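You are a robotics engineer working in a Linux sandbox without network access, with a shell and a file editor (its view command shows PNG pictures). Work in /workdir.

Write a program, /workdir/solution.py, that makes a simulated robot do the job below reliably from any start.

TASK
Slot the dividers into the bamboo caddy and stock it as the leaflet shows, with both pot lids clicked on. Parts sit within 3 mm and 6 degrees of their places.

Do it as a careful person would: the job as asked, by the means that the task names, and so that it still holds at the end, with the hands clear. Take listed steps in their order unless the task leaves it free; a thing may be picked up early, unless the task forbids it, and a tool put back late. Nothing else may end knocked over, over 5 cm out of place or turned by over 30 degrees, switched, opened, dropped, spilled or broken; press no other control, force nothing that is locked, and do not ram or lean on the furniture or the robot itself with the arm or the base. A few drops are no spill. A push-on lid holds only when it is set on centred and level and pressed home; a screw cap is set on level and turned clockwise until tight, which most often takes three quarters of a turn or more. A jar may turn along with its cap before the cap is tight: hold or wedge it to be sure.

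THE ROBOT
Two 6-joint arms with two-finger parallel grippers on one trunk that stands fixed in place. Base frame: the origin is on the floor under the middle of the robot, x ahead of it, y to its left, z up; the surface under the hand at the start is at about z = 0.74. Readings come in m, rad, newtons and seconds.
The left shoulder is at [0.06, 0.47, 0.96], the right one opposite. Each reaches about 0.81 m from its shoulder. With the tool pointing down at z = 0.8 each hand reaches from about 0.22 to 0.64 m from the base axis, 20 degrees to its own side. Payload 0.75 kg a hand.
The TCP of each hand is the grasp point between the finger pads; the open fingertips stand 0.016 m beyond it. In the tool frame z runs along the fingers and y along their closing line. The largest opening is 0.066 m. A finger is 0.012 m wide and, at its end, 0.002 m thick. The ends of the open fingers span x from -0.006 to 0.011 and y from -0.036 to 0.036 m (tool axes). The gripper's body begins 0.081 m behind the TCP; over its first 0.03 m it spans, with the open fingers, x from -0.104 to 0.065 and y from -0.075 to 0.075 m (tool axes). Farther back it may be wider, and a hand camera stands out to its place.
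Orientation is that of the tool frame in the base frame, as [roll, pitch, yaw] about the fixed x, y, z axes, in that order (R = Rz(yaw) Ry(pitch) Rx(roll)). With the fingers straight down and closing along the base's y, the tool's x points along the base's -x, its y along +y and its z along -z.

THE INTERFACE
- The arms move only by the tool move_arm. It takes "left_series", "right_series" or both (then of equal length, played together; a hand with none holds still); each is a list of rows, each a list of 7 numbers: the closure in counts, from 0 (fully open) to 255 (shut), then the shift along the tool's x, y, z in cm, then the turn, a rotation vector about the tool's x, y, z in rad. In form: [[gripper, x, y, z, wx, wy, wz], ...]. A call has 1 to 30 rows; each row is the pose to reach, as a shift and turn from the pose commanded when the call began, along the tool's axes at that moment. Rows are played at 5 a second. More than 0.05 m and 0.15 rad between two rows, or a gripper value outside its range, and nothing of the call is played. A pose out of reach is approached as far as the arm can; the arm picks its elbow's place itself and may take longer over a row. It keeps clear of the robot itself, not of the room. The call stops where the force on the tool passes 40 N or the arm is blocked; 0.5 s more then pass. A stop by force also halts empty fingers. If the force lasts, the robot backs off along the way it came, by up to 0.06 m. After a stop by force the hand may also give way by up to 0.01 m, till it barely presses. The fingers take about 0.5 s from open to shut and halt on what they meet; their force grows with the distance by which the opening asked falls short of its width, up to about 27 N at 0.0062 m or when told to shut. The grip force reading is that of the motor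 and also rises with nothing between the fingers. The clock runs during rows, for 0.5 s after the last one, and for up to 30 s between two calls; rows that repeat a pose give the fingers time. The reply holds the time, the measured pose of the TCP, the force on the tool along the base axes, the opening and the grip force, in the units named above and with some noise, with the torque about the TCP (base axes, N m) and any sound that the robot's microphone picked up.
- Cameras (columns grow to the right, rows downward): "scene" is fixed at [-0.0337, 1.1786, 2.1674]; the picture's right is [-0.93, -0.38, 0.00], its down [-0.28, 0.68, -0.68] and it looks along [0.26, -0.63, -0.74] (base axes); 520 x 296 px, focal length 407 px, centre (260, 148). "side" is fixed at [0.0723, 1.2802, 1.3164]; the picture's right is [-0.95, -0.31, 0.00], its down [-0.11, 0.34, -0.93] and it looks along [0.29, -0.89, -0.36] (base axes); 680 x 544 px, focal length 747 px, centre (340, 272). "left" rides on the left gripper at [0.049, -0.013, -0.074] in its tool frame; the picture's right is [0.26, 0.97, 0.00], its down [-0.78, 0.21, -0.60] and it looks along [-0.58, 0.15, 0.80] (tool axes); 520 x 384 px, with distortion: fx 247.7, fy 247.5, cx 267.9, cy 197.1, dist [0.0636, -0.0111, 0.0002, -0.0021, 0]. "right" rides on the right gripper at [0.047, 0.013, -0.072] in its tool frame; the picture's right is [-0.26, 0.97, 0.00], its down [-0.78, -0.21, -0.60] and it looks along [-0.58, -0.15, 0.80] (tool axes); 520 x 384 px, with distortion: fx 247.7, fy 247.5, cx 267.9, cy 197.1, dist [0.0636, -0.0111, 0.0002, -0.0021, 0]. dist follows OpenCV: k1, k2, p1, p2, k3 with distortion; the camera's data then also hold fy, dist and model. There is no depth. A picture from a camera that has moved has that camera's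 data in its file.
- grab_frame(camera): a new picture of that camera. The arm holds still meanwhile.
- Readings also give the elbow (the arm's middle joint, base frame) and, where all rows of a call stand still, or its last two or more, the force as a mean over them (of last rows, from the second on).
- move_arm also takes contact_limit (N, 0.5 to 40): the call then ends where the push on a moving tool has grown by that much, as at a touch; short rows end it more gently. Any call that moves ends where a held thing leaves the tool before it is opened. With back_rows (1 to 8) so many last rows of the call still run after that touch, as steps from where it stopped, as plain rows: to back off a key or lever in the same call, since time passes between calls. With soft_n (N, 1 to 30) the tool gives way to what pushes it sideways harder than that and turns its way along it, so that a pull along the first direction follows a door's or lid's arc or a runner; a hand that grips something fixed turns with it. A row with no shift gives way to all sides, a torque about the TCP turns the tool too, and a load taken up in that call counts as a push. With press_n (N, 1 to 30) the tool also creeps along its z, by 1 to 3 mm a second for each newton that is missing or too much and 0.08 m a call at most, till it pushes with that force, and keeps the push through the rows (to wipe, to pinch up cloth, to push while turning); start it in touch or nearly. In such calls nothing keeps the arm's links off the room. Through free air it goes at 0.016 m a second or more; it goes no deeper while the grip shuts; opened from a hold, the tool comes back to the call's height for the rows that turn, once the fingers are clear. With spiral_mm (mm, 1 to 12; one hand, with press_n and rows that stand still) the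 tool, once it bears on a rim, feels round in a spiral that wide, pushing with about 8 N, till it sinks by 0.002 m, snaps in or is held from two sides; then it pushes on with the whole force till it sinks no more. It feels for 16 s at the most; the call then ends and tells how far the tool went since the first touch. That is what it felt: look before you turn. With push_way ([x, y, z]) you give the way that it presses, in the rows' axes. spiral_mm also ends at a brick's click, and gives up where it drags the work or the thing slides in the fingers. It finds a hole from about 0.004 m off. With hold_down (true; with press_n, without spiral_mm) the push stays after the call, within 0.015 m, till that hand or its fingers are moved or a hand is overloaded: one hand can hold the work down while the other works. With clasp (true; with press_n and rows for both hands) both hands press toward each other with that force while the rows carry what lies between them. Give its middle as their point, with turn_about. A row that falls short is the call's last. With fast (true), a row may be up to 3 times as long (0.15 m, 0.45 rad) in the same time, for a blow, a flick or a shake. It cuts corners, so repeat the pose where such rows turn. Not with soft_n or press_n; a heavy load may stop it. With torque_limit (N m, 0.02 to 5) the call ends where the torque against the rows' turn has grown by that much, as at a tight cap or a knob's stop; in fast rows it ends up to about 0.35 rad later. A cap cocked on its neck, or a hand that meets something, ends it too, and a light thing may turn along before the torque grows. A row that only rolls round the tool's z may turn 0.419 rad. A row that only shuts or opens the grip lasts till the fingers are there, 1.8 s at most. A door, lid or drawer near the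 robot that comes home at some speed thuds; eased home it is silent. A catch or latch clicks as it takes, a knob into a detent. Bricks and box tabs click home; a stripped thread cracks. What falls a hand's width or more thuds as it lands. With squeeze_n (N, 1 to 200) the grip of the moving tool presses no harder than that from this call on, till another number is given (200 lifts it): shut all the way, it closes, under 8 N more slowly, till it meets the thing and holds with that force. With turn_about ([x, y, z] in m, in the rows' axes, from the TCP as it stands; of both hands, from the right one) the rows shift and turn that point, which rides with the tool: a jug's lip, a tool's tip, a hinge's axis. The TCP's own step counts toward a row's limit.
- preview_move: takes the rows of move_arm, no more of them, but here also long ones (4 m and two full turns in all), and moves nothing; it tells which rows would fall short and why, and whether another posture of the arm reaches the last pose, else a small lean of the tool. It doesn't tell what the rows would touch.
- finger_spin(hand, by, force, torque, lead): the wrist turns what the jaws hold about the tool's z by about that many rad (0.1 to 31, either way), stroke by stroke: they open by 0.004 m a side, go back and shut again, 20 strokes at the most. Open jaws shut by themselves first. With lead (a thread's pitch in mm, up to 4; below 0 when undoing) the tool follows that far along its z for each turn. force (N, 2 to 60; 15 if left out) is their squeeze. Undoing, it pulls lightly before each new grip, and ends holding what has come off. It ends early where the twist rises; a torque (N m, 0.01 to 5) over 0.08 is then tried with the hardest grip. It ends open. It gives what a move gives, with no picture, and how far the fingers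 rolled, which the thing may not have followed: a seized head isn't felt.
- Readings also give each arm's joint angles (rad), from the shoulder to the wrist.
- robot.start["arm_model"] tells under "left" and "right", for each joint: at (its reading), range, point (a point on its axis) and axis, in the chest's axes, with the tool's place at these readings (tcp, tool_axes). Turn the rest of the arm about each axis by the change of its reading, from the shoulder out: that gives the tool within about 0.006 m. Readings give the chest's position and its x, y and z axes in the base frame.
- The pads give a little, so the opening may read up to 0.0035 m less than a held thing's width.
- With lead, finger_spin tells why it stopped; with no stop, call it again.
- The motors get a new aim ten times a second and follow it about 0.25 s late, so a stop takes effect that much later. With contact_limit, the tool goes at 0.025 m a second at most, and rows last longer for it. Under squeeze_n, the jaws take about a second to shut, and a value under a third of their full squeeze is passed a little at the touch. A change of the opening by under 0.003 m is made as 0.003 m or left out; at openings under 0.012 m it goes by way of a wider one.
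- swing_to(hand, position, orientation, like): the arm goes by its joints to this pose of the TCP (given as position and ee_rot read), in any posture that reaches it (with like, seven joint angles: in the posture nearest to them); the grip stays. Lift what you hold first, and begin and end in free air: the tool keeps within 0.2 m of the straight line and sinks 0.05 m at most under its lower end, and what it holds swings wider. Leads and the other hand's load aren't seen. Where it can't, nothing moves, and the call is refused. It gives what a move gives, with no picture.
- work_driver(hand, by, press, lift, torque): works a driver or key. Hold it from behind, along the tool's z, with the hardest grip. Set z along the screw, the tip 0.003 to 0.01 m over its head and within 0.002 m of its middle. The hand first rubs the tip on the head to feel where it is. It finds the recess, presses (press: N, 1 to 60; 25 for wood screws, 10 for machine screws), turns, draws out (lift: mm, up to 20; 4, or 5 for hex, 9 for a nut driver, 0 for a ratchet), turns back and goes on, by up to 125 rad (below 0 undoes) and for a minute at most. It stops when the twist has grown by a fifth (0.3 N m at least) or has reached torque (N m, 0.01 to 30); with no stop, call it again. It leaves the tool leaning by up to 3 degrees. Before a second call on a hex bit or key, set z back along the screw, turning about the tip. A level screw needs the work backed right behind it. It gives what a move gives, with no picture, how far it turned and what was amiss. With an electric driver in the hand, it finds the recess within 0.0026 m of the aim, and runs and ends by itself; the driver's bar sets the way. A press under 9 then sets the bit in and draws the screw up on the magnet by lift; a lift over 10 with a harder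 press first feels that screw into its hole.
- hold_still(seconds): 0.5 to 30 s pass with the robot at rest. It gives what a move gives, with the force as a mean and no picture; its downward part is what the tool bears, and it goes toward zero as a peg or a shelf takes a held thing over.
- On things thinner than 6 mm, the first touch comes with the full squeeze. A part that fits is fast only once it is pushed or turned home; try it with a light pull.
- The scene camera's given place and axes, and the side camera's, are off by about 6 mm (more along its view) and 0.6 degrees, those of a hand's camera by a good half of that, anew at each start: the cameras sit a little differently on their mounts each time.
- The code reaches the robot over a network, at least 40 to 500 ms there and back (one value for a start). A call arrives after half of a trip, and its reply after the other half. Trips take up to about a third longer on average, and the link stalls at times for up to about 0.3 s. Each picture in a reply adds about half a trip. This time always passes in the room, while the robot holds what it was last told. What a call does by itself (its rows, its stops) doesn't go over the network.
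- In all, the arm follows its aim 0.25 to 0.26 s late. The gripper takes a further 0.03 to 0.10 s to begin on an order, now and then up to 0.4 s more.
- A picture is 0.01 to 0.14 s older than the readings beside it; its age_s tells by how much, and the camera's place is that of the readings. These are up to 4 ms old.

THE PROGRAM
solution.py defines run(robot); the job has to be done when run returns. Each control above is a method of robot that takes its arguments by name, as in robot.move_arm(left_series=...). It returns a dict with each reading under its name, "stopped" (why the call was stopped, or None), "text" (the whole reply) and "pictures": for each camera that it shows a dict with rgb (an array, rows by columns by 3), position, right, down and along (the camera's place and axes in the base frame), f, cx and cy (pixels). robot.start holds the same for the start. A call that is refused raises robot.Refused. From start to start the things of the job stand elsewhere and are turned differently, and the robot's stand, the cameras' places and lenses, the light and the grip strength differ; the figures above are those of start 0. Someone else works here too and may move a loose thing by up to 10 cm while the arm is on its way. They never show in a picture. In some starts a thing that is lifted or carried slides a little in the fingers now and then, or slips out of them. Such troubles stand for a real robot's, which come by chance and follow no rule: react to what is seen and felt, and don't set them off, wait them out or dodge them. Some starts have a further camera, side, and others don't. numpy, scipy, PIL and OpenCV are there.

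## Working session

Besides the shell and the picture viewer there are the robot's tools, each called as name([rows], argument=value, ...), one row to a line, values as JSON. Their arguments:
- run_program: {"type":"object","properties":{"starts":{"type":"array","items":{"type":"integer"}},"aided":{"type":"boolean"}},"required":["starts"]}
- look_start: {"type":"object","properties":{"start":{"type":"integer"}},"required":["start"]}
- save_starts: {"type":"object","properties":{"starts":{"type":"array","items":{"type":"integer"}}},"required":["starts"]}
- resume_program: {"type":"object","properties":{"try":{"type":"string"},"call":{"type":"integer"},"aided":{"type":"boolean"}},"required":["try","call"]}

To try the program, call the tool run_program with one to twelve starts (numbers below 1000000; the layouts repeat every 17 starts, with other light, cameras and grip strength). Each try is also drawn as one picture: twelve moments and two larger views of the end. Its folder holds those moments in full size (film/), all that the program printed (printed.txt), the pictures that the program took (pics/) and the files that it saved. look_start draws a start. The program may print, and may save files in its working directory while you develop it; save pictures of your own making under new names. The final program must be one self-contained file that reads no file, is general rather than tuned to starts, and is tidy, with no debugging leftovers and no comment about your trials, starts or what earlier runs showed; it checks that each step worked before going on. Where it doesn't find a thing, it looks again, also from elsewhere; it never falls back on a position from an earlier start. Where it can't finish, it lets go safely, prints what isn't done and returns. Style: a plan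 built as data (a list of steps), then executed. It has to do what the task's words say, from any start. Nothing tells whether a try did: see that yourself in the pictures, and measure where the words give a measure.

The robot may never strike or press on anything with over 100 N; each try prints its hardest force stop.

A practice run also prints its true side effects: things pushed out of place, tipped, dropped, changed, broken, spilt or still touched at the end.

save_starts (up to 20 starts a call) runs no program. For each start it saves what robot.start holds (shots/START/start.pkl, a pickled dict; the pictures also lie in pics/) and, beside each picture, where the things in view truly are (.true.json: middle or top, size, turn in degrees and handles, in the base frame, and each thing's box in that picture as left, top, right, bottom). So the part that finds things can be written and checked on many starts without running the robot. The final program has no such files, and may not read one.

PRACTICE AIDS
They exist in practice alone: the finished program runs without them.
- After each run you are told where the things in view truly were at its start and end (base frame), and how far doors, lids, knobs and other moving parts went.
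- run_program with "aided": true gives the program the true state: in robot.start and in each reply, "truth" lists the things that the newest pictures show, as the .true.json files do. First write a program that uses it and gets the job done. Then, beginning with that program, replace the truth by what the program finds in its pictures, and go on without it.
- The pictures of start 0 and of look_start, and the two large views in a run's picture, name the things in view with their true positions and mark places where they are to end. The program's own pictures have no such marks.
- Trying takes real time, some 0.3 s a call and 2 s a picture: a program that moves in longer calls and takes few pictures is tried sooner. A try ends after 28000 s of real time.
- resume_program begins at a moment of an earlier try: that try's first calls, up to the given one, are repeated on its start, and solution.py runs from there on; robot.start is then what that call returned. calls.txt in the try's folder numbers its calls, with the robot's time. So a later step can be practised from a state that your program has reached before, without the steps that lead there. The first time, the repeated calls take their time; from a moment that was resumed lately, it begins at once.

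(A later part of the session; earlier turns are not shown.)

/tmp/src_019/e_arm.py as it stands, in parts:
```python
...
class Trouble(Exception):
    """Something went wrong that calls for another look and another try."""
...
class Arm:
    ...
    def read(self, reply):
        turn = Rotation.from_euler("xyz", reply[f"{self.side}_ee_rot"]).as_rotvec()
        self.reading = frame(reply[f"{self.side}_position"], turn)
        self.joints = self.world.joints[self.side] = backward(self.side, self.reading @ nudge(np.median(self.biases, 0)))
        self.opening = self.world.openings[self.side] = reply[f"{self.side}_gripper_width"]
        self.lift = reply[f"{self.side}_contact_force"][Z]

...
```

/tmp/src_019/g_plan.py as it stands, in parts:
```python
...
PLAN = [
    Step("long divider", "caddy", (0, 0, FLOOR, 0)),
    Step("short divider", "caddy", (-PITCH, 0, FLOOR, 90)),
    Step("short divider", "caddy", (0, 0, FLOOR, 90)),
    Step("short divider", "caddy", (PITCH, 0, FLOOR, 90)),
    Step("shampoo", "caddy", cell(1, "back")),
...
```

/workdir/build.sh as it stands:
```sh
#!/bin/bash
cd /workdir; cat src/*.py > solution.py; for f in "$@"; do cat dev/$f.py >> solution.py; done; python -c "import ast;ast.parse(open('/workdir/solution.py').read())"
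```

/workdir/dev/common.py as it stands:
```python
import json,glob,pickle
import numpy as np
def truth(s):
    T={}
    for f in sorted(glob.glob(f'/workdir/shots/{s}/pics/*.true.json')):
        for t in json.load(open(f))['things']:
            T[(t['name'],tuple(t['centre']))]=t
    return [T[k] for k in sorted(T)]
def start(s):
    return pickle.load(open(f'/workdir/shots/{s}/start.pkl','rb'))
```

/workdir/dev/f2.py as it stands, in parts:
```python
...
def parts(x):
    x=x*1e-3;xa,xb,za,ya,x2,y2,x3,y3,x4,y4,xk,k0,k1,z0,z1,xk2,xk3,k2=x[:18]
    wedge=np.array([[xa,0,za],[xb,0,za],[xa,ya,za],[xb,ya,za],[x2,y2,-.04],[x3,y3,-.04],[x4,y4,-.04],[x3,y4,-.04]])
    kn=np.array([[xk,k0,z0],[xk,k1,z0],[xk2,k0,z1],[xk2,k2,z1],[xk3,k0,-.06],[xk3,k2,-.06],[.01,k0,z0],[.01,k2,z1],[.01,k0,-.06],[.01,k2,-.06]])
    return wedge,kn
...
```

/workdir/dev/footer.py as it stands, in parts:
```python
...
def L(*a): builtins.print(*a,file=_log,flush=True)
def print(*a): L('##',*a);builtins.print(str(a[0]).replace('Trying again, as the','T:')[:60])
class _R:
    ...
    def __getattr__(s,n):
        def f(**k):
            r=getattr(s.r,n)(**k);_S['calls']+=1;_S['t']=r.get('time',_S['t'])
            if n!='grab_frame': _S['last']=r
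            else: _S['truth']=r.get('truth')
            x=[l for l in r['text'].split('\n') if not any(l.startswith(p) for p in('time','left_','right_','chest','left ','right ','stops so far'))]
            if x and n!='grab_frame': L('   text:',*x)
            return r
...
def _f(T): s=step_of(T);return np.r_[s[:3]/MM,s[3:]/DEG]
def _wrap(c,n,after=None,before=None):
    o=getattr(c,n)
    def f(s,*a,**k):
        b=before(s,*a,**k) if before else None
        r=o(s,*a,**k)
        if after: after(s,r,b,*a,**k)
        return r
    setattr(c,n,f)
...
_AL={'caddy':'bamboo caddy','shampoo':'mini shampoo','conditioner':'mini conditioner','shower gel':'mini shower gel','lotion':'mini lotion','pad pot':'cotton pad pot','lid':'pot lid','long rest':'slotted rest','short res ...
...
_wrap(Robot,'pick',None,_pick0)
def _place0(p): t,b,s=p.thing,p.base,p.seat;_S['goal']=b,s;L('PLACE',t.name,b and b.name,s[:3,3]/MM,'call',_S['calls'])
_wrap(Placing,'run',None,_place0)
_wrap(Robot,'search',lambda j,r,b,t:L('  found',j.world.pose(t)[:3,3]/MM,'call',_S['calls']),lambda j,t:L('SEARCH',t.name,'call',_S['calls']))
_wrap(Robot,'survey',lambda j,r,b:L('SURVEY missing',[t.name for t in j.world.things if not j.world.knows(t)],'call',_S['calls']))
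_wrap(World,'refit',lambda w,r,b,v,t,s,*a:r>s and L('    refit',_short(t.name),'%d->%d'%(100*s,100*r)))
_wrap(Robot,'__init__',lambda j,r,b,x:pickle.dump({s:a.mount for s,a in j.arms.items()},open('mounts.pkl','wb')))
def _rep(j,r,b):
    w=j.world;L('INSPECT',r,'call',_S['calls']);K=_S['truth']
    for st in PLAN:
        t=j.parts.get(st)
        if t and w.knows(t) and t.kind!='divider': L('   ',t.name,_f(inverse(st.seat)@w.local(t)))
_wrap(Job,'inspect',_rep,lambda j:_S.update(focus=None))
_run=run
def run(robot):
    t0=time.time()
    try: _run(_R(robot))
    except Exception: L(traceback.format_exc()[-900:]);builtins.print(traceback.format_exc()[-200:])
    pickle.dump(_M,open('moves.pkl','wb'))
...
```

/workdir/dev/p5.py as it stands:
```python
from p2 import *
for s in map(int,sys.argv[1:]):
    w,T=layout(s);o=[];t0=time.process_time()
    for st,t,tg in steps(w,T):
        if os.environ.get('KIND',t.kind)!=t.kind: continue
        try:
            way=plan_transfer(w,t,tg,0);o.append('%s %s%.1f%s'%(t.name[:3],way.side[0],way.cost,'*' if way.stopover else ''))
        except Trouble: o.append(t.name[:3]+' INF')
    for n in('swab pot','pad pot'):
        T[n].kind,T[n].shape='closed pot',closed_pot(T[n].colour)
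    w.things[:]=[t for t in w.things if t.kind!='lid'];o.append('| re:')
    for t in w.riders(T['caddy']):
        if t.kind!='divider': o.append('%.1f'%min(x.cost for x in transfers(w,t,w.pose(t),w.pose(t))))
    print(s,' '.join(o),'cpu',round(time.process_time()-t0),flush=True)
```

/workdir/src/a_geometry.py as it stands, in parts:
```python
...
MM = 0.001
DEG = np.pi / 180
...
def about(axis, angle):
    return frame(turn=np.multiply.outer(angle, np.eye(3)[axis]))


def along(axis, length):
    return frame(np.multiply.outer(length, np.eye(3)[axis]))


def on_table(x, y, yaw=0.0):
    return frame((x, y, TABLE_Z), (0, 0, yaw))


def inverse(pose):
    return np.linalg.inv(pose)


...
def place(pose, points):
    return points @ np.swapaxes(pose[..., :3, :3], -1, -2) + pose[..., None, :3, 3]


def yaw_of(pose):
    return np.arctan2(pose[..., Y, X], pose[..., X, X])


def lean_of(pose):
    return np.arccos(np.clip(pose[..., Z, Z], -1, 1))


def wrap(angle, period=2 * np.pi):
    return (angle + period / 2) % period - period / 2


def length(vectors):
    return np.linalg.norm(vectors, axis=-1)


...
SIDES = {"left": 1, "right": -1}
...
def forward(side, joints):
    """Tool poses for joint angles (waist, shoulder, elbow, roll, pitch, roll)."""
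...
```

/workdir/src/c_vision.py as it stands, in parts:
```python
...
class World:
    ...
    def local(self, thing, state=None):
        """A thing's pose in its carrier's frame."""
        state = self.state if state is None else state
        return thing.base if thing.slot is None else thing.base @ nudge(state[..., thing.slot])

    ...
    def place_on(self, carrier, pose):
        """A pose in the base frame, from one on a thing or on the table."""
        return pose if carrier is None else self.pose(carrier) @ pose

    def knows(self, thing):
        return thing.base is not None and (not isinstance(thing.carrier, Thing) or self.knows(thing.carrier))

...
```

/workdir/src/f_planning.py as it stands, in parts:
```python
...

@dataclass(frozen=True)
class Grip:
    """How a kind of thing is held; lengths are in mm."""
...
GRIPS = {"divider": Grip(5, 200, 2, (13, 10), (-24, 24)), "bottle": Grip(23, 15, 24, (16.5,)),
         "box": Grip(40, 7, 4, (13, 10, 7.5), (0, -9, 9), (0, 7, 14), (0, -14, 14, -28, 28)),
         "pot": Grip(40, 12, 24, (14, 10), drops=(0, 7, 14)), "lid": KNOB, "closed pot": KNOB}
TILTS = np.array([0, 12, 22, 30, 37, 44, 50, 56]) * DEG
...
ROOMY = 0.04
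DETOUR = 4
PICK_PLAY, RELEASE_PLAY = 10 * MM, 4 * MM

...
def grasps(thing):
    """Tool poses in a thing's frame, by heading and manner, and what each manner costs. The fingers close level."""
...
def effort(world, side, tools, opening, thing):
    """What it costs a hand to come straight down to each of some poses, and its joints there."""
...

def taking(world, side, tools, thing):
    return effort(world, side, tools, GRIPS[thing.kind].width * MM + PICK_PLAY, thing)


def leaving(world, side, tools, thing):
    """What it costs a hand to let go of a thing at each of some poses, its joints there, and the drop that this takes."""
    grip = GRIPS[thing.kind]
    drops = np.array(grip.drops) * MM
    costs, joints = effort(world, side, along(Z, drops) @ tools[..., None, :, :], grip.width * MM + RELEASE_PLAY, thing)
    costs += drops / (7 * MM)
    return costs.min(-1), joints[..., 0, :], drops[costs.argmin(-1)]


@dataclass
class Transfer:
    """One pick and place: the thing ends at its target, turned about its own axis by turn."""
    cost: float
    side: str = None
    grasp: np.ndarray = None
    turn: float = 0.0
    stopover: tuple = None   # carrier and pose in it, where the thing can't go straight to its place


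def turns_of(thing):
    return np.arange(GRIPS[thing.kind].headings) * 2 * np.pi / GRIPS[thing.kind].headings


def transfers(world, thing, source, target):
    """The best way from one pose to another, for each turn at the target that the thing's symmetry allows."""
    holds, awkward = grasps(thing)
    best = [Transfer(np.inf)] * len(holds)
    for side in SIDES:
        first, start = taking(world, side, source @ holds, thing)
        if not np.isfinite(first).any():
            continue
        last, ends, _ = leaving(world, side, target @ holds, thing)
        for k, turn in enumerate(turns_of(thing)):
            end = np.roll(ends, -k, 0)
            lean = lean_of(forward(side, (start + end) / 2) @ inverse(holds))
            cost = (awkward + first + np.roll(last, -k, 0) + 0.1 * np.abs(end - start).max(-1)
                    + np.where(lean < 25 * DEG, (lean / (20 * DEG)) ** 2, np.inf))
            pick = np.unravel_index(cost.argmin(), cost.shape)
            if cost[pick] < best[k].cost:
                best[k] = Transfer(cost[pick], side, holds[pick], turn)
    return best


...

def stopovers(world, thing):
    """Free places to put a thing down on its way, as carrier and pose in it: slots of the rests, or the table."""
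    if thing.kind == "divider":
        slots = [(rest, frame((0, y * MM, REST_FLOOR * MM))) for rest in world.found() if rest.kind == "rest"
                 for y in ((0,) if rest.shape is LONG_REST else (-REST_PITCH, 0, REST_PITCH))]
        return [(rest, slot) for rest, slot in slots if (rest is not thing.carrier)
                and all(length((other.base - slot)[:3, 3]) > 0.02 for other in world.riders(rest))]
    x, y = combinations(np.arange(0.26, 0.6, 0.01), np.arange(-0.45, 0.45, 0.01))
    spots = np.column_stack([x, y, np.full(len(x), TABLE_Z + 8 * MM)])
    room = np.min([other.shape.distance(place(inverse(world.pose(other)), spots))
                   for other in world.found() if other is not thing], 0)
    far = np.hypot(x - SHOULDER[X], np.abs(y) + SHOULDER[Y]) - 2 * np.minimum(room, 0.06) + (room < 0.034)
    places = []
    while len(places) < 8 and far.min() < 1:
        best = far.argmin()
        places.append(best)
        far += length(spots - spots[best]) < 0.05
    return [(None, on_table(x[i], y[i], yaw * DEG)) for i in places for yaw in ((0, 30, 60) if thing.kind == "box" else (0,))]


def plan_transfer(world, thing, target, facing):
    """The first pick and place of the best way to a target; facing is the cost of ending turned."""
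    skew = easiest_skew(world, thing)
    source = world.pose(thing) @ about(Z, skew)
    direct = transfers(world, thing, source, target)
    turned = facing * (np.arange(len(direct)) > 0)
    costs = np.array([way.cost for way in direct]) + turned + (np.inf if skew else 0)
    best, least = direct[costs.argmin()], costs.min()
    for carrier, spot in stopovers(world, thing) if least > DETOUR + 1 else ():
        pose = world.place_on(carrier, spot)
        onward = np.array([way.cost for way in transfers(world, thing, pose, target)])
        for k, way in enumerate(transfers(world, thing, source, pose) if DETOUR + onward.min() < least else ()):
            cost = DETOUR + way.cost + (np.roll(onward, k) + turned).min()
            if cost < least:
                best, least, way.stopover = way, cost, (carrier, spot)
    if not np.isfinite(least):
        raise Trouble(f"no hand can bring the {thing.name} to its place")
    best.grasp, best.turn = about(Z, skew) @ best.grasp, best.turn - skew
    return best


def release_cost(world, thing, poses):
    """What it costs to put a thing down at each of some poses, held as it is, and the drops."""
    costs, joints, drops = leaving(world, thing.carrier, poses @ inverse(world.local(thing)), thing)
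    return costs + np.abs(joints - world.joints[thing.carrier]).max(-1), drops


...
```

```bash
cd /workdir && python - <<'EOF'
f='src/f_planning.py'
s=open(f).read()
i,j=s.index('def taking'),s.index('@dataclass\nclass Transfer')
s=s[:i]+'''def leaving(world, side, tools, thing):
    """What it costs a hand to let go of a thing at each of some poses, its joints there, and the drop that this takes."""
    grip = GRIPS[thing.kind]
    drops = np.array(grip.drops) * MM
    costs, joints = effort(world, side, along(Z, drops) @ tools[..., None, :, :], grip.width * MM + RELEASE_PLAY, thing)
    costs += drops / (7 * MM)
    return costs.min(-1), joints[..., 0, :], drops[costs.argmin(-1)]


def picks(world, thing, pose):
    """For each hand, the cost and the joints of each grasp of a thing that stands at a pose."""
    holds, awkward = grasps(thing)
    ways = {side: effort(world, side, pose @ holds, GRIPS[thing.kind].width * MM + PICK_PLAY, thing) for side in SIDES}
    return {side: (cost + awkward / 2, joints) for side, (cost, joints) in ways.items()}


def puts(world, thing, pose):
    """For each hand, the cost and the joints of each grasp with which it may leave a thing at a pose."""
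    holds, awkward = grasps(thing)
    ways = {side: leaving(world, side, pose @ holds, thing) for side in SIDES}
    return {side: (cost + awkward / 2, joints) for side, (cost, joints, _) in ways.items()}


def cheapest(ways):
    return min(cost.min() for cost, _ in ways.values())


'''+s[j:]
i,j=s.index('def transfers'),s.index('def stopovers')
s=s[:i]+'''def transfers(thing, picking, putting):
    """The best pair of a pick and a put, for each turn at the target that the thing's symmetry allows."""
    holds, _ = grasps(thing)
    best = [Transfer(np.inf)] * len(holds)
    for side, (k, turn) in itertools.product(SIDES, enumerate(turns_of(thing))):
        (first, start), (last, end) = picking[side], (np.roll(part, -k, 0) for part in putting[side])
        lean = lean_of(forward(side, (start + end) / 2) @ inverse(holds))
        cost = first + last + 0.1 * np.abs(end - start).max(-1) + np.where(lean < 25 * DEG, (lean / (20 * DEG)) ** 2, np.inf)
        pick = np.unravel_index(cost.argmin(), cost.shape)
        if cost[pick] < best[k].cost:
            best[k] = Transfer(cost[pick], side, holds[pick], turn)
    return best


'''+s[j:]
i,j=s.index('def plan_transfer'),s.index('def release_cost')
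s=s[:i]+'''def plan_transfer(world, thing, target, facing):
    """The first pick and place of the best way to a target; facing is the cost of ending turned."""
    skews = {skew * DEG: picks(world, thing, world.pose(thing) @ about(Z, skew * DEG)) for skew in GRIPS[thing.kind].skews}
    skew = min(skews, key=lambda skew: cheapest(skews[skew]) + (2 * DETOUR + abs(skew) / (14 * DEG) if skew else 0))
    picking, putting = skews[skew], puts(world, thing, target)
    direct = transfers(thing, picking, putting)
    turned = facing * (np.arange(len(direct)) > 0)
    costs = np.array([way.cost for way in direct]) + turned + (np.inf if skew else 0)
    best, least = direct[costs.argmin()], costs.min()
    for carrier, spot in stopovers(world, thing):
        if least <= DETOUR + 1.5 * (cheapest(picking) + cheapest(putting)) + 0.5:
            break
        pose = world.place_on(carrier, spot)
        onward = np.array([way.cost for way in transfers(thing, picks(world, thing, pose), putting)])
        for k, way in enumerate(transfers(thing, picking, puts(world, thing, pose)) if DETOUR + onward.min() < least else ()):
            cost = DETOUR + way.cost + (np.roll(onward, k) + turned).min()
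            if cost < least:
                best, least, way.stopover = way, cost, (carrier, spot)
    if not np.isfinite(least):
        raise Trouble(f"no hand can bring the {thing.name} to its place")
    best.grasp, best.turn = about(Z, skew) @ best.grasp, best.turn - skew
    return best


'''+s[j:]
s=s.replace("DETOUR = 4\n","DETOUR = 2\n")
open(f,'w').write(s)
s=open('dev/p5.py').read().replace("transfers(w,t,w.pose(t),w.pose(t))","transfers(t,picks(w,t,w.pose(t)),puts(w,t,w.pose(t)))");open('dev/p5.py','w').write(s)
EOF
cd dev; (python p5.py 3 12 0 & python p5.py 4 15 16; wait)
```

```text
3 lon r1.8 sho l1.2* sho l3.6 sho l2.4 sha r0.2 con r0.7 sho r1.3 lot r0.1* sho r4.1 bat r7.1 swa l0.1* pad l3.1 lid r0.8 lid l1.4 | re: 0.2 0.8 1.5 0.5 9.3 inf 0.9 1.8 cpu 33
missing 4 pot lid
4 lon l1.6 sho l1.3* sho l1.3* sho l2.2 sha l3.4 con r0.9 sho r2.0 lot r1.7 sho r5.0 bat r6.6 swa l0.7* pad l1.2 lid l4.5 | re: 0.5 1.1 0.8 0.2 10.1 6.1 1.6 0.8 cpu 34
15 lon r1.3 sho l1.3* sho l1.3* sho l1.4* sha r0.9 con r0.5 sho r0.4 lot r0.1 sho r3.1 bat r2.6 swa l7.5 pad l1.2 lid l0.4* lid l1.4 | re: 1.2 0.6 0.4 0.2 6.8 4.9 2.0 0.4 cpu 34
12 lon l1.4 sho l1.5 sho l2.9 sho l1.2* sha l0.3 con r1.1 sho r0.7 lot r0.4 sho l3.1* bat r2.6 swa l0.7 pad l3.2 lid l0.6 lid l2.1 | re: 0.5 1.0 1.2 0.6 5.8 4.8 0.3 0.3 cpu 43
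16 lon l1.1 sho l2.9 sho l1.5 sho l1.3 sha r1.5 con r2.5 sho r3.5 lot l0.9 sho l3.7 bat r0.1* swa l4.3 pad l0.7 lid l1.6 lid l0.6 | re: 1.0 0.6 0.4 0.2 4.9 4.8 1.8 0.3 cpu 36
0 lon l1.3 sho l5.2 sho l1.8 sho l1.5 sha r0.5 con r1.0 sho r1.7 lot r0.1* sho l4.2 bat r0.1* swa l0.3* pad l0.8 lid l2.3 lid l0.6 | re: 0.4 0.8 0.4 0.2 7.6 4.8 1.4 0.4 cpu 36
```

```bash
cd /workdir && sed -i 's/(0, -9, 9), (0, 7, 14)/(0, -9, 9), (0, 9, 18)/; s/drops=(0, 7, 14)/drops=(0, 9, 18)/' src/f_planning.py && python - <<'EOF'
import sys;sys.path.insert(0,'dev')
import common
print(common.truth(3)[:3])
EOF
ls runs/019_start10/film | head -30; ls runs/019_start10/pics | tail -4; tail -3 runs/019_start10/calls.txt | cut -c1-200
```

```text
[{'name': 'bamboo caddy', 'centre': [0.528, -0.021, 0.762], 'size': [0.217, 0.116, 0.044], 'yaw': 81.0, 'tilt': 0, 'foot_top_z': [0.74, 0.784], 'box': [406, 279, 483, 371]}, {'name': 'bath cube box', 'centre': [0.477, -0.208, 0.77], 'size': [0.04, 0.04, 0.06], 'yaw': -46.0, 'tilt': 0, 'foot_top_z': [0.74, 0.8], 'box': [409, 355, 451, 409]}, {'name': 'cotton pad pot', 'centre': [0.557, 0.192, 0.769], 'size': [0.04, 0.04, 0.058], 'yaw': 146.0, 'tilt': 0, 'foot_top_z': [0.74, 0.798], 'box': [432, 248, 454, 281]}]
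00_0s.png
01_39s.png
02_102s.png
03_173s.png
04_251s.png
05_393s.png
06_543s.png
07_832s.png
08_973s.png
09_1143s.png
10_1408s.png
11_1630s.png
794_right.json
794_right.png
797_right.json
797_right.png
737 1622.3 s grab_frame
738 1627.8 s move_arm
739 1630.3 s move_arm
```

```bash
cd /workdir && python - <<'EOF'
f='dev/footer.py'
s=open(f).read()
s=s.replace("lambda j,r,b,t:L('  found',j.world.pose(t)[:3,3]/MM,'call',_S['calls']),lambda j,t:L('SEARCH',t.name,'call',_S['calls'])","lambda j,r,b,t,*a:L('  found',j.world.pose(t)[:3,3]/MM,'call',_S['calls']),lambda j,t,*a:L('SEARCH',t.name,'call',_S['calls'])")
s=s.replace("else: _S['truth']=r.get('truth')","""else:
                _S['truth']=K=r.get('truth')
                for x in (K['things'] if isinstance(K,dict) else K or []): _S.setdefault('all',{})[x['name']]=x""")
i,j=s.index('def _rep'),s.index("_wrap(Job,'inspect'")
s=s[:i]+'''def _rep(j,r,b):
    w=j.world;L('INSPECT',r,'call',_S['calls']);A=_S.get('all',{});c=A.get('bamboo caddy');W=[]
    if c and w.knows(j.robot.caddy):
        y=c['yaw']*DEG+np.clip(wrap(yaw_of(w.pose(j.robot.caddy))-c['yaw']*DEG),-.5*DEG,.5*DEG);C=inverse(on_table(*c['centre'][:2],y))
    for st in dict.fromkeys(PLAN):
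        t=j.parts.get(st)
        if t and w.knows(t) and t.kind not in('divider','lid'):
            k=c and A.get(_AL.get(t.name,t.name));e=(place(C,np.array([k['centre']]))[0]/MM-st.place[:3])[:2] if k else np.zeros(2)
            f=_f(inverse(st.seat)@w.local(t));L('   ',t.name,f,'true',e);W.append('%.1f/%.1f'%(length(f[:2]),length(e)))
    builtins.print(r,*W)
'''+s[j:]
s=s.replace("_wrap(Placing,'run',None,_place0)","_wrap(Placing,'run',None,_place0)\n_wrap(Placing,'let_go',None,lambda p:L('  LETGO drop %d'%(p.drop/MM)))\n_wrap(Placing,'join',None,lambda p:L('  JOIN'))")
s=s.replace("def _place0(p): t,b,s=p.thing,p.base,p.seat;","def _place0(p): t,b,s=p.thing,p.base,p.seat;_S['focus']=t;")
open(f,'w').write(s)
EOF
./build.sh footer; rm -rf runs/00[2-7]_* runs/01[0-8]_*/ov runs/01[0-8]_*/pics
```

```text
(no output)
```

run_program(starts=[20,29,21,32], aided=true)

```text
start 20: the program ran to its end; ended at 3224 s after 1413 calls; force stops 1, the hardest at 40 N; side effects: none; picture: runs/020_start20/film.png
truly, at the start (base frame, m): bamboo caddy middle [0.528, -0.021, 0.762], turned 81.0 degrees; long divider middle [0.314, 0.016, 0.764], turned -84.0 degrees; short divider middle [0.311, 0.238, 0.764], turned -83.0 degrees; short divider middle [0.35, 0.243, 0.764], turned -83.0 degrees; short divider middle [0.39, 0.247, 0.764], turned -83.0 degrees; mini shampoo middle [0.389, -0.202, 0.785], turned -69.0 degrees; mini conditioner middle [0.326, -0.346, 0.785], turned 145.0 degrees; mini shower gel middle [0.569, -0.222, 0.785], turned 31.0 degrees; mini lotion middle [0.451, -0.294, 0.785], turned 92.0 degrees; swab pot middle [0.487, 0.37, 0.769], turned 171.0 degrees; cotton pad pot middle [0.557, 0.192, 0.769], turned 146.0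 degrees; shower cap box middle [0.369, -0.101, 0.77], turned -147.0 degrees; bath cube box middle [0.477, -0.208, 0.77], turned -46.0 degrees; pot lid middle [0.395, 0.042, 0.754], turned 18.0 degrees; pot lid middle [0.636, 0.292, 0.754], turned 52.0 degrees; slotted rest middle [0.35, 0.243, 0.748], turned -83.0 degrees
truly, at the end (base frame, m): bamboo caddy middle [0.529, -0.007, 0.762], turned 84.0 degrees; long divider middle [0.529, -0.006, 0.766], turned -96.0 degrees; short divider middle [0.535, 0.045, 0.766], turned 174.0 degrees; short divider middle [0.529, -0.007, 0.766], turned 174.0 degrees; short divider middle [0.524, -0.057, 0.766], turned 174.0 degrees; mini shampoo middle [0.496, -0.082, 0.793], turned -87.0 degrees; mini conditioner middle [0.501, -0.032, 0.793], turned 138.0 degrees; mini shower gel middle [0.507, 0.024, 0.793], turned 51.0 degrees; mini lotion middle [0.51, 0.075, 0.793], turned 159.0 degrees; swab pot middle [0.546, -0.085, 0.777], turned 121.0 degrees; cotton pad pot middle [0.561, 0.07, 0.777], turned 109.0 degrees; shower cap box middle [0.551, -0.037, 0.778], turned 177.0 degrees; bath cube box middle [0.382, -0.035, 0.76], turned -119.0 degrees; pot lid middle [0.546, -0.085, 0.813], turned -7.0 degrees; pot lid middle [0.561, 0.07, 0.813], turned 21.0 degrees; slotted rest middle [0.351, 0.243, 0.748], turned -84.0 degrees
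T: shower cap box has slid too far in the fingers.
T: left arm was stopped: stopped in row 5 (left hand): the h
False 0.6/2.1 3.7/5.1 0.6/1.4 0.7/1.5 1.4/2.0 2.5/3.2 1.0/2.7 0.6/3.2
T: left arm was stopped: stopped in row 6 (left hand): the f
T: bath cube box isn't where it was put.
T: bath cube box isn't found.
T: bath cube box isn't found.
T: bath cube box isn't found.
T: bath cube box isn't found.
Stopping, as the bath cube box could not be put in its place
Not done: bath cube box on the caddy
calls 1413 clock 3224.2 cpu 164 wall 2718

start 29: the program ran to its end; ended at 2378 s after 1052 calls; force stops 0; side effects: none; picture: runs/020_start29/film.png
truly, at the start (base frame, m): bamboo caddy middle [0.473, -0.006, 0.762], turned -80.0 degrees; long divider middle [0.341, -0.002, 0.764], turned -90.0 degrees; short divider middle [0.375, 0.239, 0.764], turned -101.0 degrees; short divider middle [0.415, 0.231, 0.764], turned -101.0 degrees; short divider middle [0.454, 0.224, 0.764], turned -101.0 degrees; mini shampoo middle [0.284, -0.066, 0.785], turned 2.0 degrees; mini conditioner middle [0.45, -0.418, 0.785], turned -16.0 degrees; mini shower gel middle [0.407, -0.267, 0.785], turned -129.0 degrees; mini lotion middle [0.602, -0.216, 0.785], turned -87.0 degrees; swab pot middle [0.62, 0.225, 0.769], turned 122.0 degrees; cotton pad pot middle [0.585, 0.157, 0.769], turned 98.0 degrees; shower cap box middle [0.596, 0.021, 0.77], turned -179.0 degrees; bath cube box middle [0.339, -0.359, 0.77], turned -114.0 degrees; pot lid middle [0.324, 0.37, 0.754], turned -108.0 degrees; pot lid middle [0.477, 0.336, 0.754], turned 96.0 degrees; slotted rest middle [0.341, -0.002, 0.748], turned -90.0 degrees
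truly, at the end (base frame, m): bamboo caddy middle [0.471, -0.003, 0.762], turned -80.0 degrees; long divider middle [0.472, -0.003, 0.766], turned -80.0 degrees; short divider middle [0.48, -0.053, 0.766], turned -170.0 degrees; short divider middle [0.471, -0.002, 0.766], turned -170.0 degrees; short divider middle [0.463, 0.047, 0.766], turned -170.0 degrees; mini shampoo middle [0.482, 0.076, 0.793], turned 42.0 degrees; mini conditioner middle [0.492, 0.026, 0.793], turned -2.0 degrees; mini shower gel middle [0.501, -0.024, 0.793], turned -151.0 degrees; mini lotion middle [0.51, -0.073, 0.793], turned -64.0 degrees; swab pot middle [0.433, 0.069, 0.777], turned 117.0 degrees; cotton pad pot middle [0.46, -0.08, 0.777], turned 86.0 degrees; shower cap box middle [0.44, 0.018, 0.778], turned 100.0 degrees; bath cube box middle [0.449, -0.032, 0.778], turned -80.0 degrees; pot lid middle [0.46, -0.08, 0.813], turned -103.0 degrees; pot lid middle [0.433, 0.069, 0.813], turned 48.0 degrees; slotted rest middle [0.412, 0.232, 0.748], turned -101.0 degrees
True 1.2/1.6 0.9/0.4 0.7/0.6 0.8/1.6 1.1/1.6 1.9/1.2 0.1/0.8 0.7/3.0
The caddy is stocked and both lids are clicked on.
calls 1052 clock 2378.0 cpu 117 wall 1964

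start 21: the program ran to its end; ended at 2650 s after 1165 calls; force stops 0; side effects: caddy pot on the floor; picture: runs/020_start21/film.png
truly, at the start (base frame, m): bamboo caddy middle [0.518, 0.005, 0.762], turned 109.0 degrees; long divider middle [0.367, -0.01, 0.764], turned -75.0 degrees; short divider middle [0.359, 0.216, 0.764], turned -72.0 degrees; short divider middle [0.397, 0.228, 0.764], turned -72.0 degrees; short divider middle [0.435, 0.241, 0.764], turned -72.0 degrees; mini shampoo middle [0.677, 0.065, 0.785], turned -175.0 degrees; mini conditioner middle [0.506, -0.291, 0.785], turned -53.0 degrees; mini shower gel middle [0.654, -0.094, 0.785], turned 13.0 degrees; mini lotion middle [0.64, -0.373, 0.785], turned 110.0 degrees; swab pot middle [0.632, 0.188, 0.769], turned 96.0 degrees; cotton pad pot middle [0.549, 0.234, 0.769], turned -116.0 degrees; shower cap box middle [0.378, -0.435, 0.77], turned 72.0 degrees; bath cube box middle [0.428, -0.191, 0.77], turned -12.0 degrees; pot lid middle [0.72, 0.281, 0.754], turned -166.0 degrees; pot lid middle [0.574, 0.302, 0.754], turned 79.0 degrees; slotted rest middle [0.397, 0.228, 0.748], turned -72.0 degrees
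truly, at the end (base frame, m): bamboo caddy middle [0.52, 0.01, 0.762], turned 110.0 degrees; long divider middle [0.519, 0.01, 0.766], turned -70.0 degrees; short divider middle [0.502, 0.058, 0.766], turned -160.0 degrees; short divider middle [0.52, 0.009, 0.766], turned -160.0 degrees; short divider middle [0.537, -0.039, 0.766], turned -160.0 degrees; mini shampoo middle [0.521, -0.071, 0.793], turned 164.0 degrees; mini conditioner middle [0.503, -0.023, 0.793], turned -3.0 degrees; mini shower gel middle [0.484, 0.025, 0.793], turned 18.0 degrees; mini lotion middle [0.47, 0.075, 0.793], turned 180.0 degrees; swab pot middle [0.451, -0.139, 0.02], turned 144.0 degrees; cotton pad pot middle [0.549, 0.234, 0.769], turned -116.0 degrees; shower cap box middle [0.55, -0.008, 0.778], turned -160.0 degrees; bath cube box middle [0.534, 0.042, 0.778], turned 19.0 degrees; pot lid middle [0.72, 0.281, 0.754], turned -166.0 degrees; pot lid middle [0.574, 0.302, 0.754], turned 79.0 degrees; slotted rest middle [0.398, 0.229, 0.748], turned -71.0 degrees
T: shower gel isn't where it was.
T: shower gel isn't where it was.
T: shower gel isn't where it was.
T: right arm was stopped: stopped in row 6 (right hand): the
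T: shower cap box isn't where it was.
T: swab pot isn't where it was put.
T: swab pot isn't found.
T: swab pot isn't found.
T: swab pot isn't found.
T: swab pot isn't found.
T: swab pot isn't found.
Stopping, as the swab pot could not be put in its place.
Not done: shower cap box on the caddy, swab pot on the caddy
calls 1165 clock 2650.0 cpu 121 wall 2058

start 32: the program ran to its end; ended at 2159 s after 955 calls; force stops 0; side effects: none; picture: runs/020_start32/film.png
truly, at the start (base frame, m): bamboo caddy middle [0.516, -0.091, 0.762], turned 174.0 degrees; long divider middle [0.263, 0.076, 0.764], turned -87.0 degrees; short divider middle [0.253, 0.27, 0.764], turned -91.0 degrees; short divider middle [0.293, 0.269, 0.764], turned -91.0 degrees; short divider middle [0.333, 0.269, 0.764], turned -91.0 degrees; mini shampoo middle [0.281, -0.346, 0.785], turned 145.0 degrees; mini conditioner middle [0.431, -0.24, 0.785], turned -21.0 degrees; mini shower gel middle [0.661, -0.366, 0.785], turned -74.0 degrees; mini lotion middle [0.558, -0.26, 0.785], turned 149.0 degrees; swab pot middle [0.531, 0.084, 0.769], turned 54.0 degrees; cotton pad pot middle [0.582, 0.264, 0.769], turned -36.0 degrees; shower cap box middle [0.302, -0.166, 0.77], turned -145.0 degrees; bath cube box middle [0.37, 0.039, 0.77], turned -111.0 degrees; pot lid middle [0.386, 0.42, 0.754], turned 10.0 degrees; pot lid middle [0.573, 0.171, 0.754], turned 69.0 degrees; slotted rest middle [0.263, 0.076, 0.748], turned -87.0 degrees
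truly, at the end (base frame, m): bamboo caddy middle [0.515, -0.089, 0.762], turned 173.0 degrees; long divider middle [0.515, -0.09, 0.766], turned 173.0 degrees; short divider middle [0.465, -0.084, 0.766], turned -97.0 degrees; short divider middle [0.515, -0.09, 0.766], turned -97.0 degrees; short divider middle [0.566, -0.096, 0.766], turned -97.0 degrees; mini shampoo middle [0.587, -0.125, 0.793], turned 93.0 degrees; mini conditioner middle [0.536, -0.117, 0.793], turned 16.0 degrees; mini shower gel middle [0.486, -0.111, 0.793], turned -66.0 degrees; mini lotion middle [0.435, -0.105, 0.793], turned 157.0 degrees; swab pot middle [0.593, -0.074, 0.777], turned 7.0 degrees; cotton pad pot middle [0.443, -0.057, 0.777], turned -86.0 degrees; shower cap box middle [0.544, -0.069, 0.778], turned 174.0 degrees; bath cube box middle [0.493, -0.06, 0.778], turned -97.0 degrees; pot lid middle [0.443, -0.057, 0.813], turned -82.0 degrees; pot lid middle [0.593, -0.074, 0.813], turned 41.0 degrees; slotted rest middle [0.294, 0.27, 0.748], turned -90.0 degrees
False 1.0/1.9 1.4/1.4 0.9/0.7 1.3/1.1 2.3/2.4 0.8/0.7 0.9/1.6 0.6/2.5
True 1.0/1.9 1.5/1.4 1.0/0.7 1.2/1.1 2.0/2.4 0.7/0.7 1.1/1.6 0.9/2.5
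The caddy is stocked and both lids are clicked on.
calls 955 clock 2158.8 cpu 108 wall 1747
```

```bash
cd /workdir && grep -n -E "^PICK|^PLACE|^##|^SEARCH|found" runs/020_start21/log.txt | cut -c1-250 | sed -n '20,60p'; grep -n -B42 "swab pot isn't where it was put" runs/020_start21/log.txt | cut -c1-190
```

```text
248:  found [655.0 -102.5 740.0] call 438
249:PICK shower gel right tilt 44 v [-8.9 -2.4 91.3] call 438 t 986.7
253:## Trying again, as the shower gel isn't where it was.
255:SEARCH shower gel call 446
256:  found [654.9 -102.2 740.0] call 456
257:PICK shower gel right tilt 44 v [-8.9 -2.4 91.3] call 456 t 1022.4
261:## Trying again, as the shower gel isn't where it was.
263:SEARCH shower gel call 464
264:  found [654.9 -101.9 740.0] call 474
265:PICK shower gel right tilt 44 v [-8.9 -2.4 91.3] call 474 t 1059.7
274:PLACE shower gel caddy [25.5 25.5 8.0] call 490
299:PICK lotion right tilt 37 v [-6.5 3.7 91.7] call 528 t 1185.3
308:PLACE lotion caddy [76.5 25.5 8.0] call 541
310:## Trying again, as the right arm was stopped: stopped in row 6 (right hand): the held thing left the tool; the commanded pose is now the measured one.
312:SEARCH lotion call 544
313:  found [638.4 -380.7 740.0] call 554
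314:PICK lotion right tilt 37 v [-6.5 3.7 91.7] call 554 t 1240.6
323:PLACE lotion caddy [76.5 25.5 8.0] call 566
344:PICK shower cap box right tilt 30 ^ [6.8 -0.0 66.9] call 599 t 1348.8
348:## Trying again, as the shower cap box isn't where it was.
350:SEARCH shower cap box call 608
351:  found [454.0 -501.0 740.0] call 619
352:PICK shower cap box right tilt 30 ^ [6.8 -0.0 66.9] call 619 t 1392.9
361:PLACE shower cap box caddy [-25.5 -25.5 8.0] call 630
390:PICK bath cube box right tilt 44 v [0.0 12.3 67.8] call 686 t 1559.3
399:PLACE bath cube box caddy [25.5 -25.5 8.0] call 700
428:PICK bath cube box left tilt 30 v [17.4 -0.0 70.9] call 756 t 1749.1
437:PLACE bath cube box caddy [25.5 -25.5 8.0] call 772
460:PICK bath cube box left tilt 22 v [14.8 -0.0 70.7] call 824 t 1940.6
469:PLACE bath cube box caddy [25.5 -25.5 8.0] call 837
484:PICK swab pot left tilt 30 v [-4.6 4.6 62.4] call 857 t 2017.5
493:PLACE swab pot None [260.0 0.0 740.0] call 871
505:## Trying again, as the swab pot isn't where it was put.
508:SEARCH swab pot call 887
509:## Trying again, as the swab pot isn't found.
510:SEARCH swab pot call 941
511:## Trying again, as the swab pot isn't found.
512:SEARCH swab pot call 1000
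513:## Trying again, as the swab pot isn't found.
514:SEARCH swab pot call 1053
515:## Trying again, as the swab pot isn't found.
463-  look 148 l showergel=1 bathcubebox=96 | err [3.2 -7.9 0.2] tilt 0 z [8.0 68.0]
464-    reach z=94.8 [0.3 -0.2 0.4 0.3 0.4 -0.1] F [-3  1  5]
465-    trim 1
466-    reach z=84.8 [-1.3 -1.8 -0.3 0.3 0.3 0.2] F [-18  13   2]
467-    reach z=78.8 [-2.0 0.5 -2.2 -0.3 0.0 0.3] F [ 2 -1  4]
468-    fingers -> 39.3 7.3
469-PLACE bath cube box caddy [25.5 -25.5 8.0] call 837
470-  look 149 l bathcubebox=64 | rel [0.4 1.5 -0.7 0.2 1.2 -0.1] hand [-1.5 0.1 -0.6 0.7] | err [4.3 -8.3 -0.4] tilt 0 z [8.0 68.0]
471-  look 150 r showergel=1 bathcubebox=76 | rel [1.5 1.6 -0.2 0.3 1.1 -0.1] hand [-0.7 0.2 -0.2 0.6] | err [4.0 -7.9 0.2] tilt 0 z [8.0 68.0]
472-    reach z=14.4 [1.5 0.2 -0.9 0.1 -0.2 -0.1] F [-21  16   1]
473-    trim 6
474-    dip 3.4 went 1.6 [-12   7   2]
475-  look 151 r showergel=2 bathcubebox=87 | rel [3.4 1.2 0.2 -0.1 -2.0 0.0] hand [2.2 0.2 -0.9 -1.4] | err [3.1 -6.5 -0.5] tilt 1 z [8.0 69.0]
476-    reach z=14.4 [-0.4 -0.8 -2.7 -0.1 -0.2 0.0] F [ 20 -15  -6]
477-    trim 0
478-    dip 4.2 went 3.8 [-20  12   3]
479-  look 152 r showergel=1 bathcubebox=89 | rel [0.6 0.5 -0.8 0.2 -0.2 -0.0] hand [2.1 0.2 -1.1 -1.3] | err [3.5 -7.0 -0.4] tilt 0 z [8.0 68.0]
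480-  LETGO drop 0
481-    reach z=104.0 [3.2 0.4 2.3 0.2 0.4 -0.5] F [-2  0 -7]
482-  look 153 l showergel=1 bathcubebox=92 | rel [-1.1 1.0 -0.2 0.1 0.4 -0.1] | err [3.2 -8.4 0.2] tilt 0 z [8.0 68.0]
483-  look 154 r shortd2=38 showergel=2 bathcubebox=92 | rel [-0.8 0.9 -0.0 0.1 0.4 -0.2] | err [3.4 -8.2 0.3] tilt 0 z [8.0 68.0]
484-PICK swab pot left tilt 30 v [-4.6 4.6 62.4] call 857 t 2017.5
485-  look 155 l swabpot=100 | err [5.5 -9.2 0.1] tilt 0 z [0.0 58.0]
486-    reach z=88.5 [-3.8 0.1 -2.9 -0.0 -0.5 0.2] F [ 3 -2  5]
487-  look 156 l swabpot=93 | err [5.2 -9.2 0.1] tilt 0 z [0.0 58.0]
488-    reach z=78.5 [-2.2 -0.2 -1.6 -0.0 -0.3 -0.0] F [ 3 -1  4]
489-    trim 2
490-    reach z=68.5 [1.3 1.4 0.0 -0.2 -0.1 0.2] F [ 7 -3  4]
491-    reach z=62.5 [-3.0 1.0 -2.3 -0.6 -0.6 0.1] F [-4  2  5]
492-    fingers -> 39.5 10.9
493-PLACE swab pot None [260.0 0.0 740.0] call 871
494-    reach z=84.8 [1.8 -0.4 0.7 -0.0 0.2 0.0] F [ 3 -1 -9]
495-  look 157 l swabpot=67 | rel [1.8 -2.4 26.4 -0.6 -0.1 0.0] hand [-0.1 -0.1 0.4 0.0] | err [2.0 -2.5 0.4] tilt 1 z [25.0 84.0]
496-  look 158 r swabpot=89 | rel [2.5 -2.6 26.1 -0.7 -0.3 0.0] hand [0.3 -0.4 0.2 -0.1] | err [2.2 -3.2 0.1] tilt 1 z [25.0 84.0]
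497-    reach z=6.0 [-1.5 -2.2 0.6 -0.4 0.2 -0.1] F [0 2 3]
498-    dip 7.4 went 4.7 [1 0 3]
499-  look 159 r swabpot=93 | rel [-2.6 -1.5 1.7 -0.2 0.3 -0.1] hand [0.5 -0.5 0.1 -0.3] | err [2.6 -3.6 0.7] tilt 1 z [1.0 60.0]
500-  LETGO drop 0
501-   text: heard: thud, thud
502-    reach z=90.7 [-1.3 -2.3 -1.3 0.2 -0.1 0.1] F [-2 -1 -8]
503-  look 160 l swabpot=4 | rel [-2.6 -1.5 0.0 0.0 0.0 -0.1] | err [-79.6 57.5 749.0] tilt 90 z [-747.0 -693.0]
504-  look 161 r swabpot=6 | rel [-2.6 -1.5 0.0 0.0 0.0 -0.1] | err [-116.6 84.5 749.0] tilt 90 z [-746.0 -694.0]
505:## Trying again, as the swab pot isn't where it was put.
```

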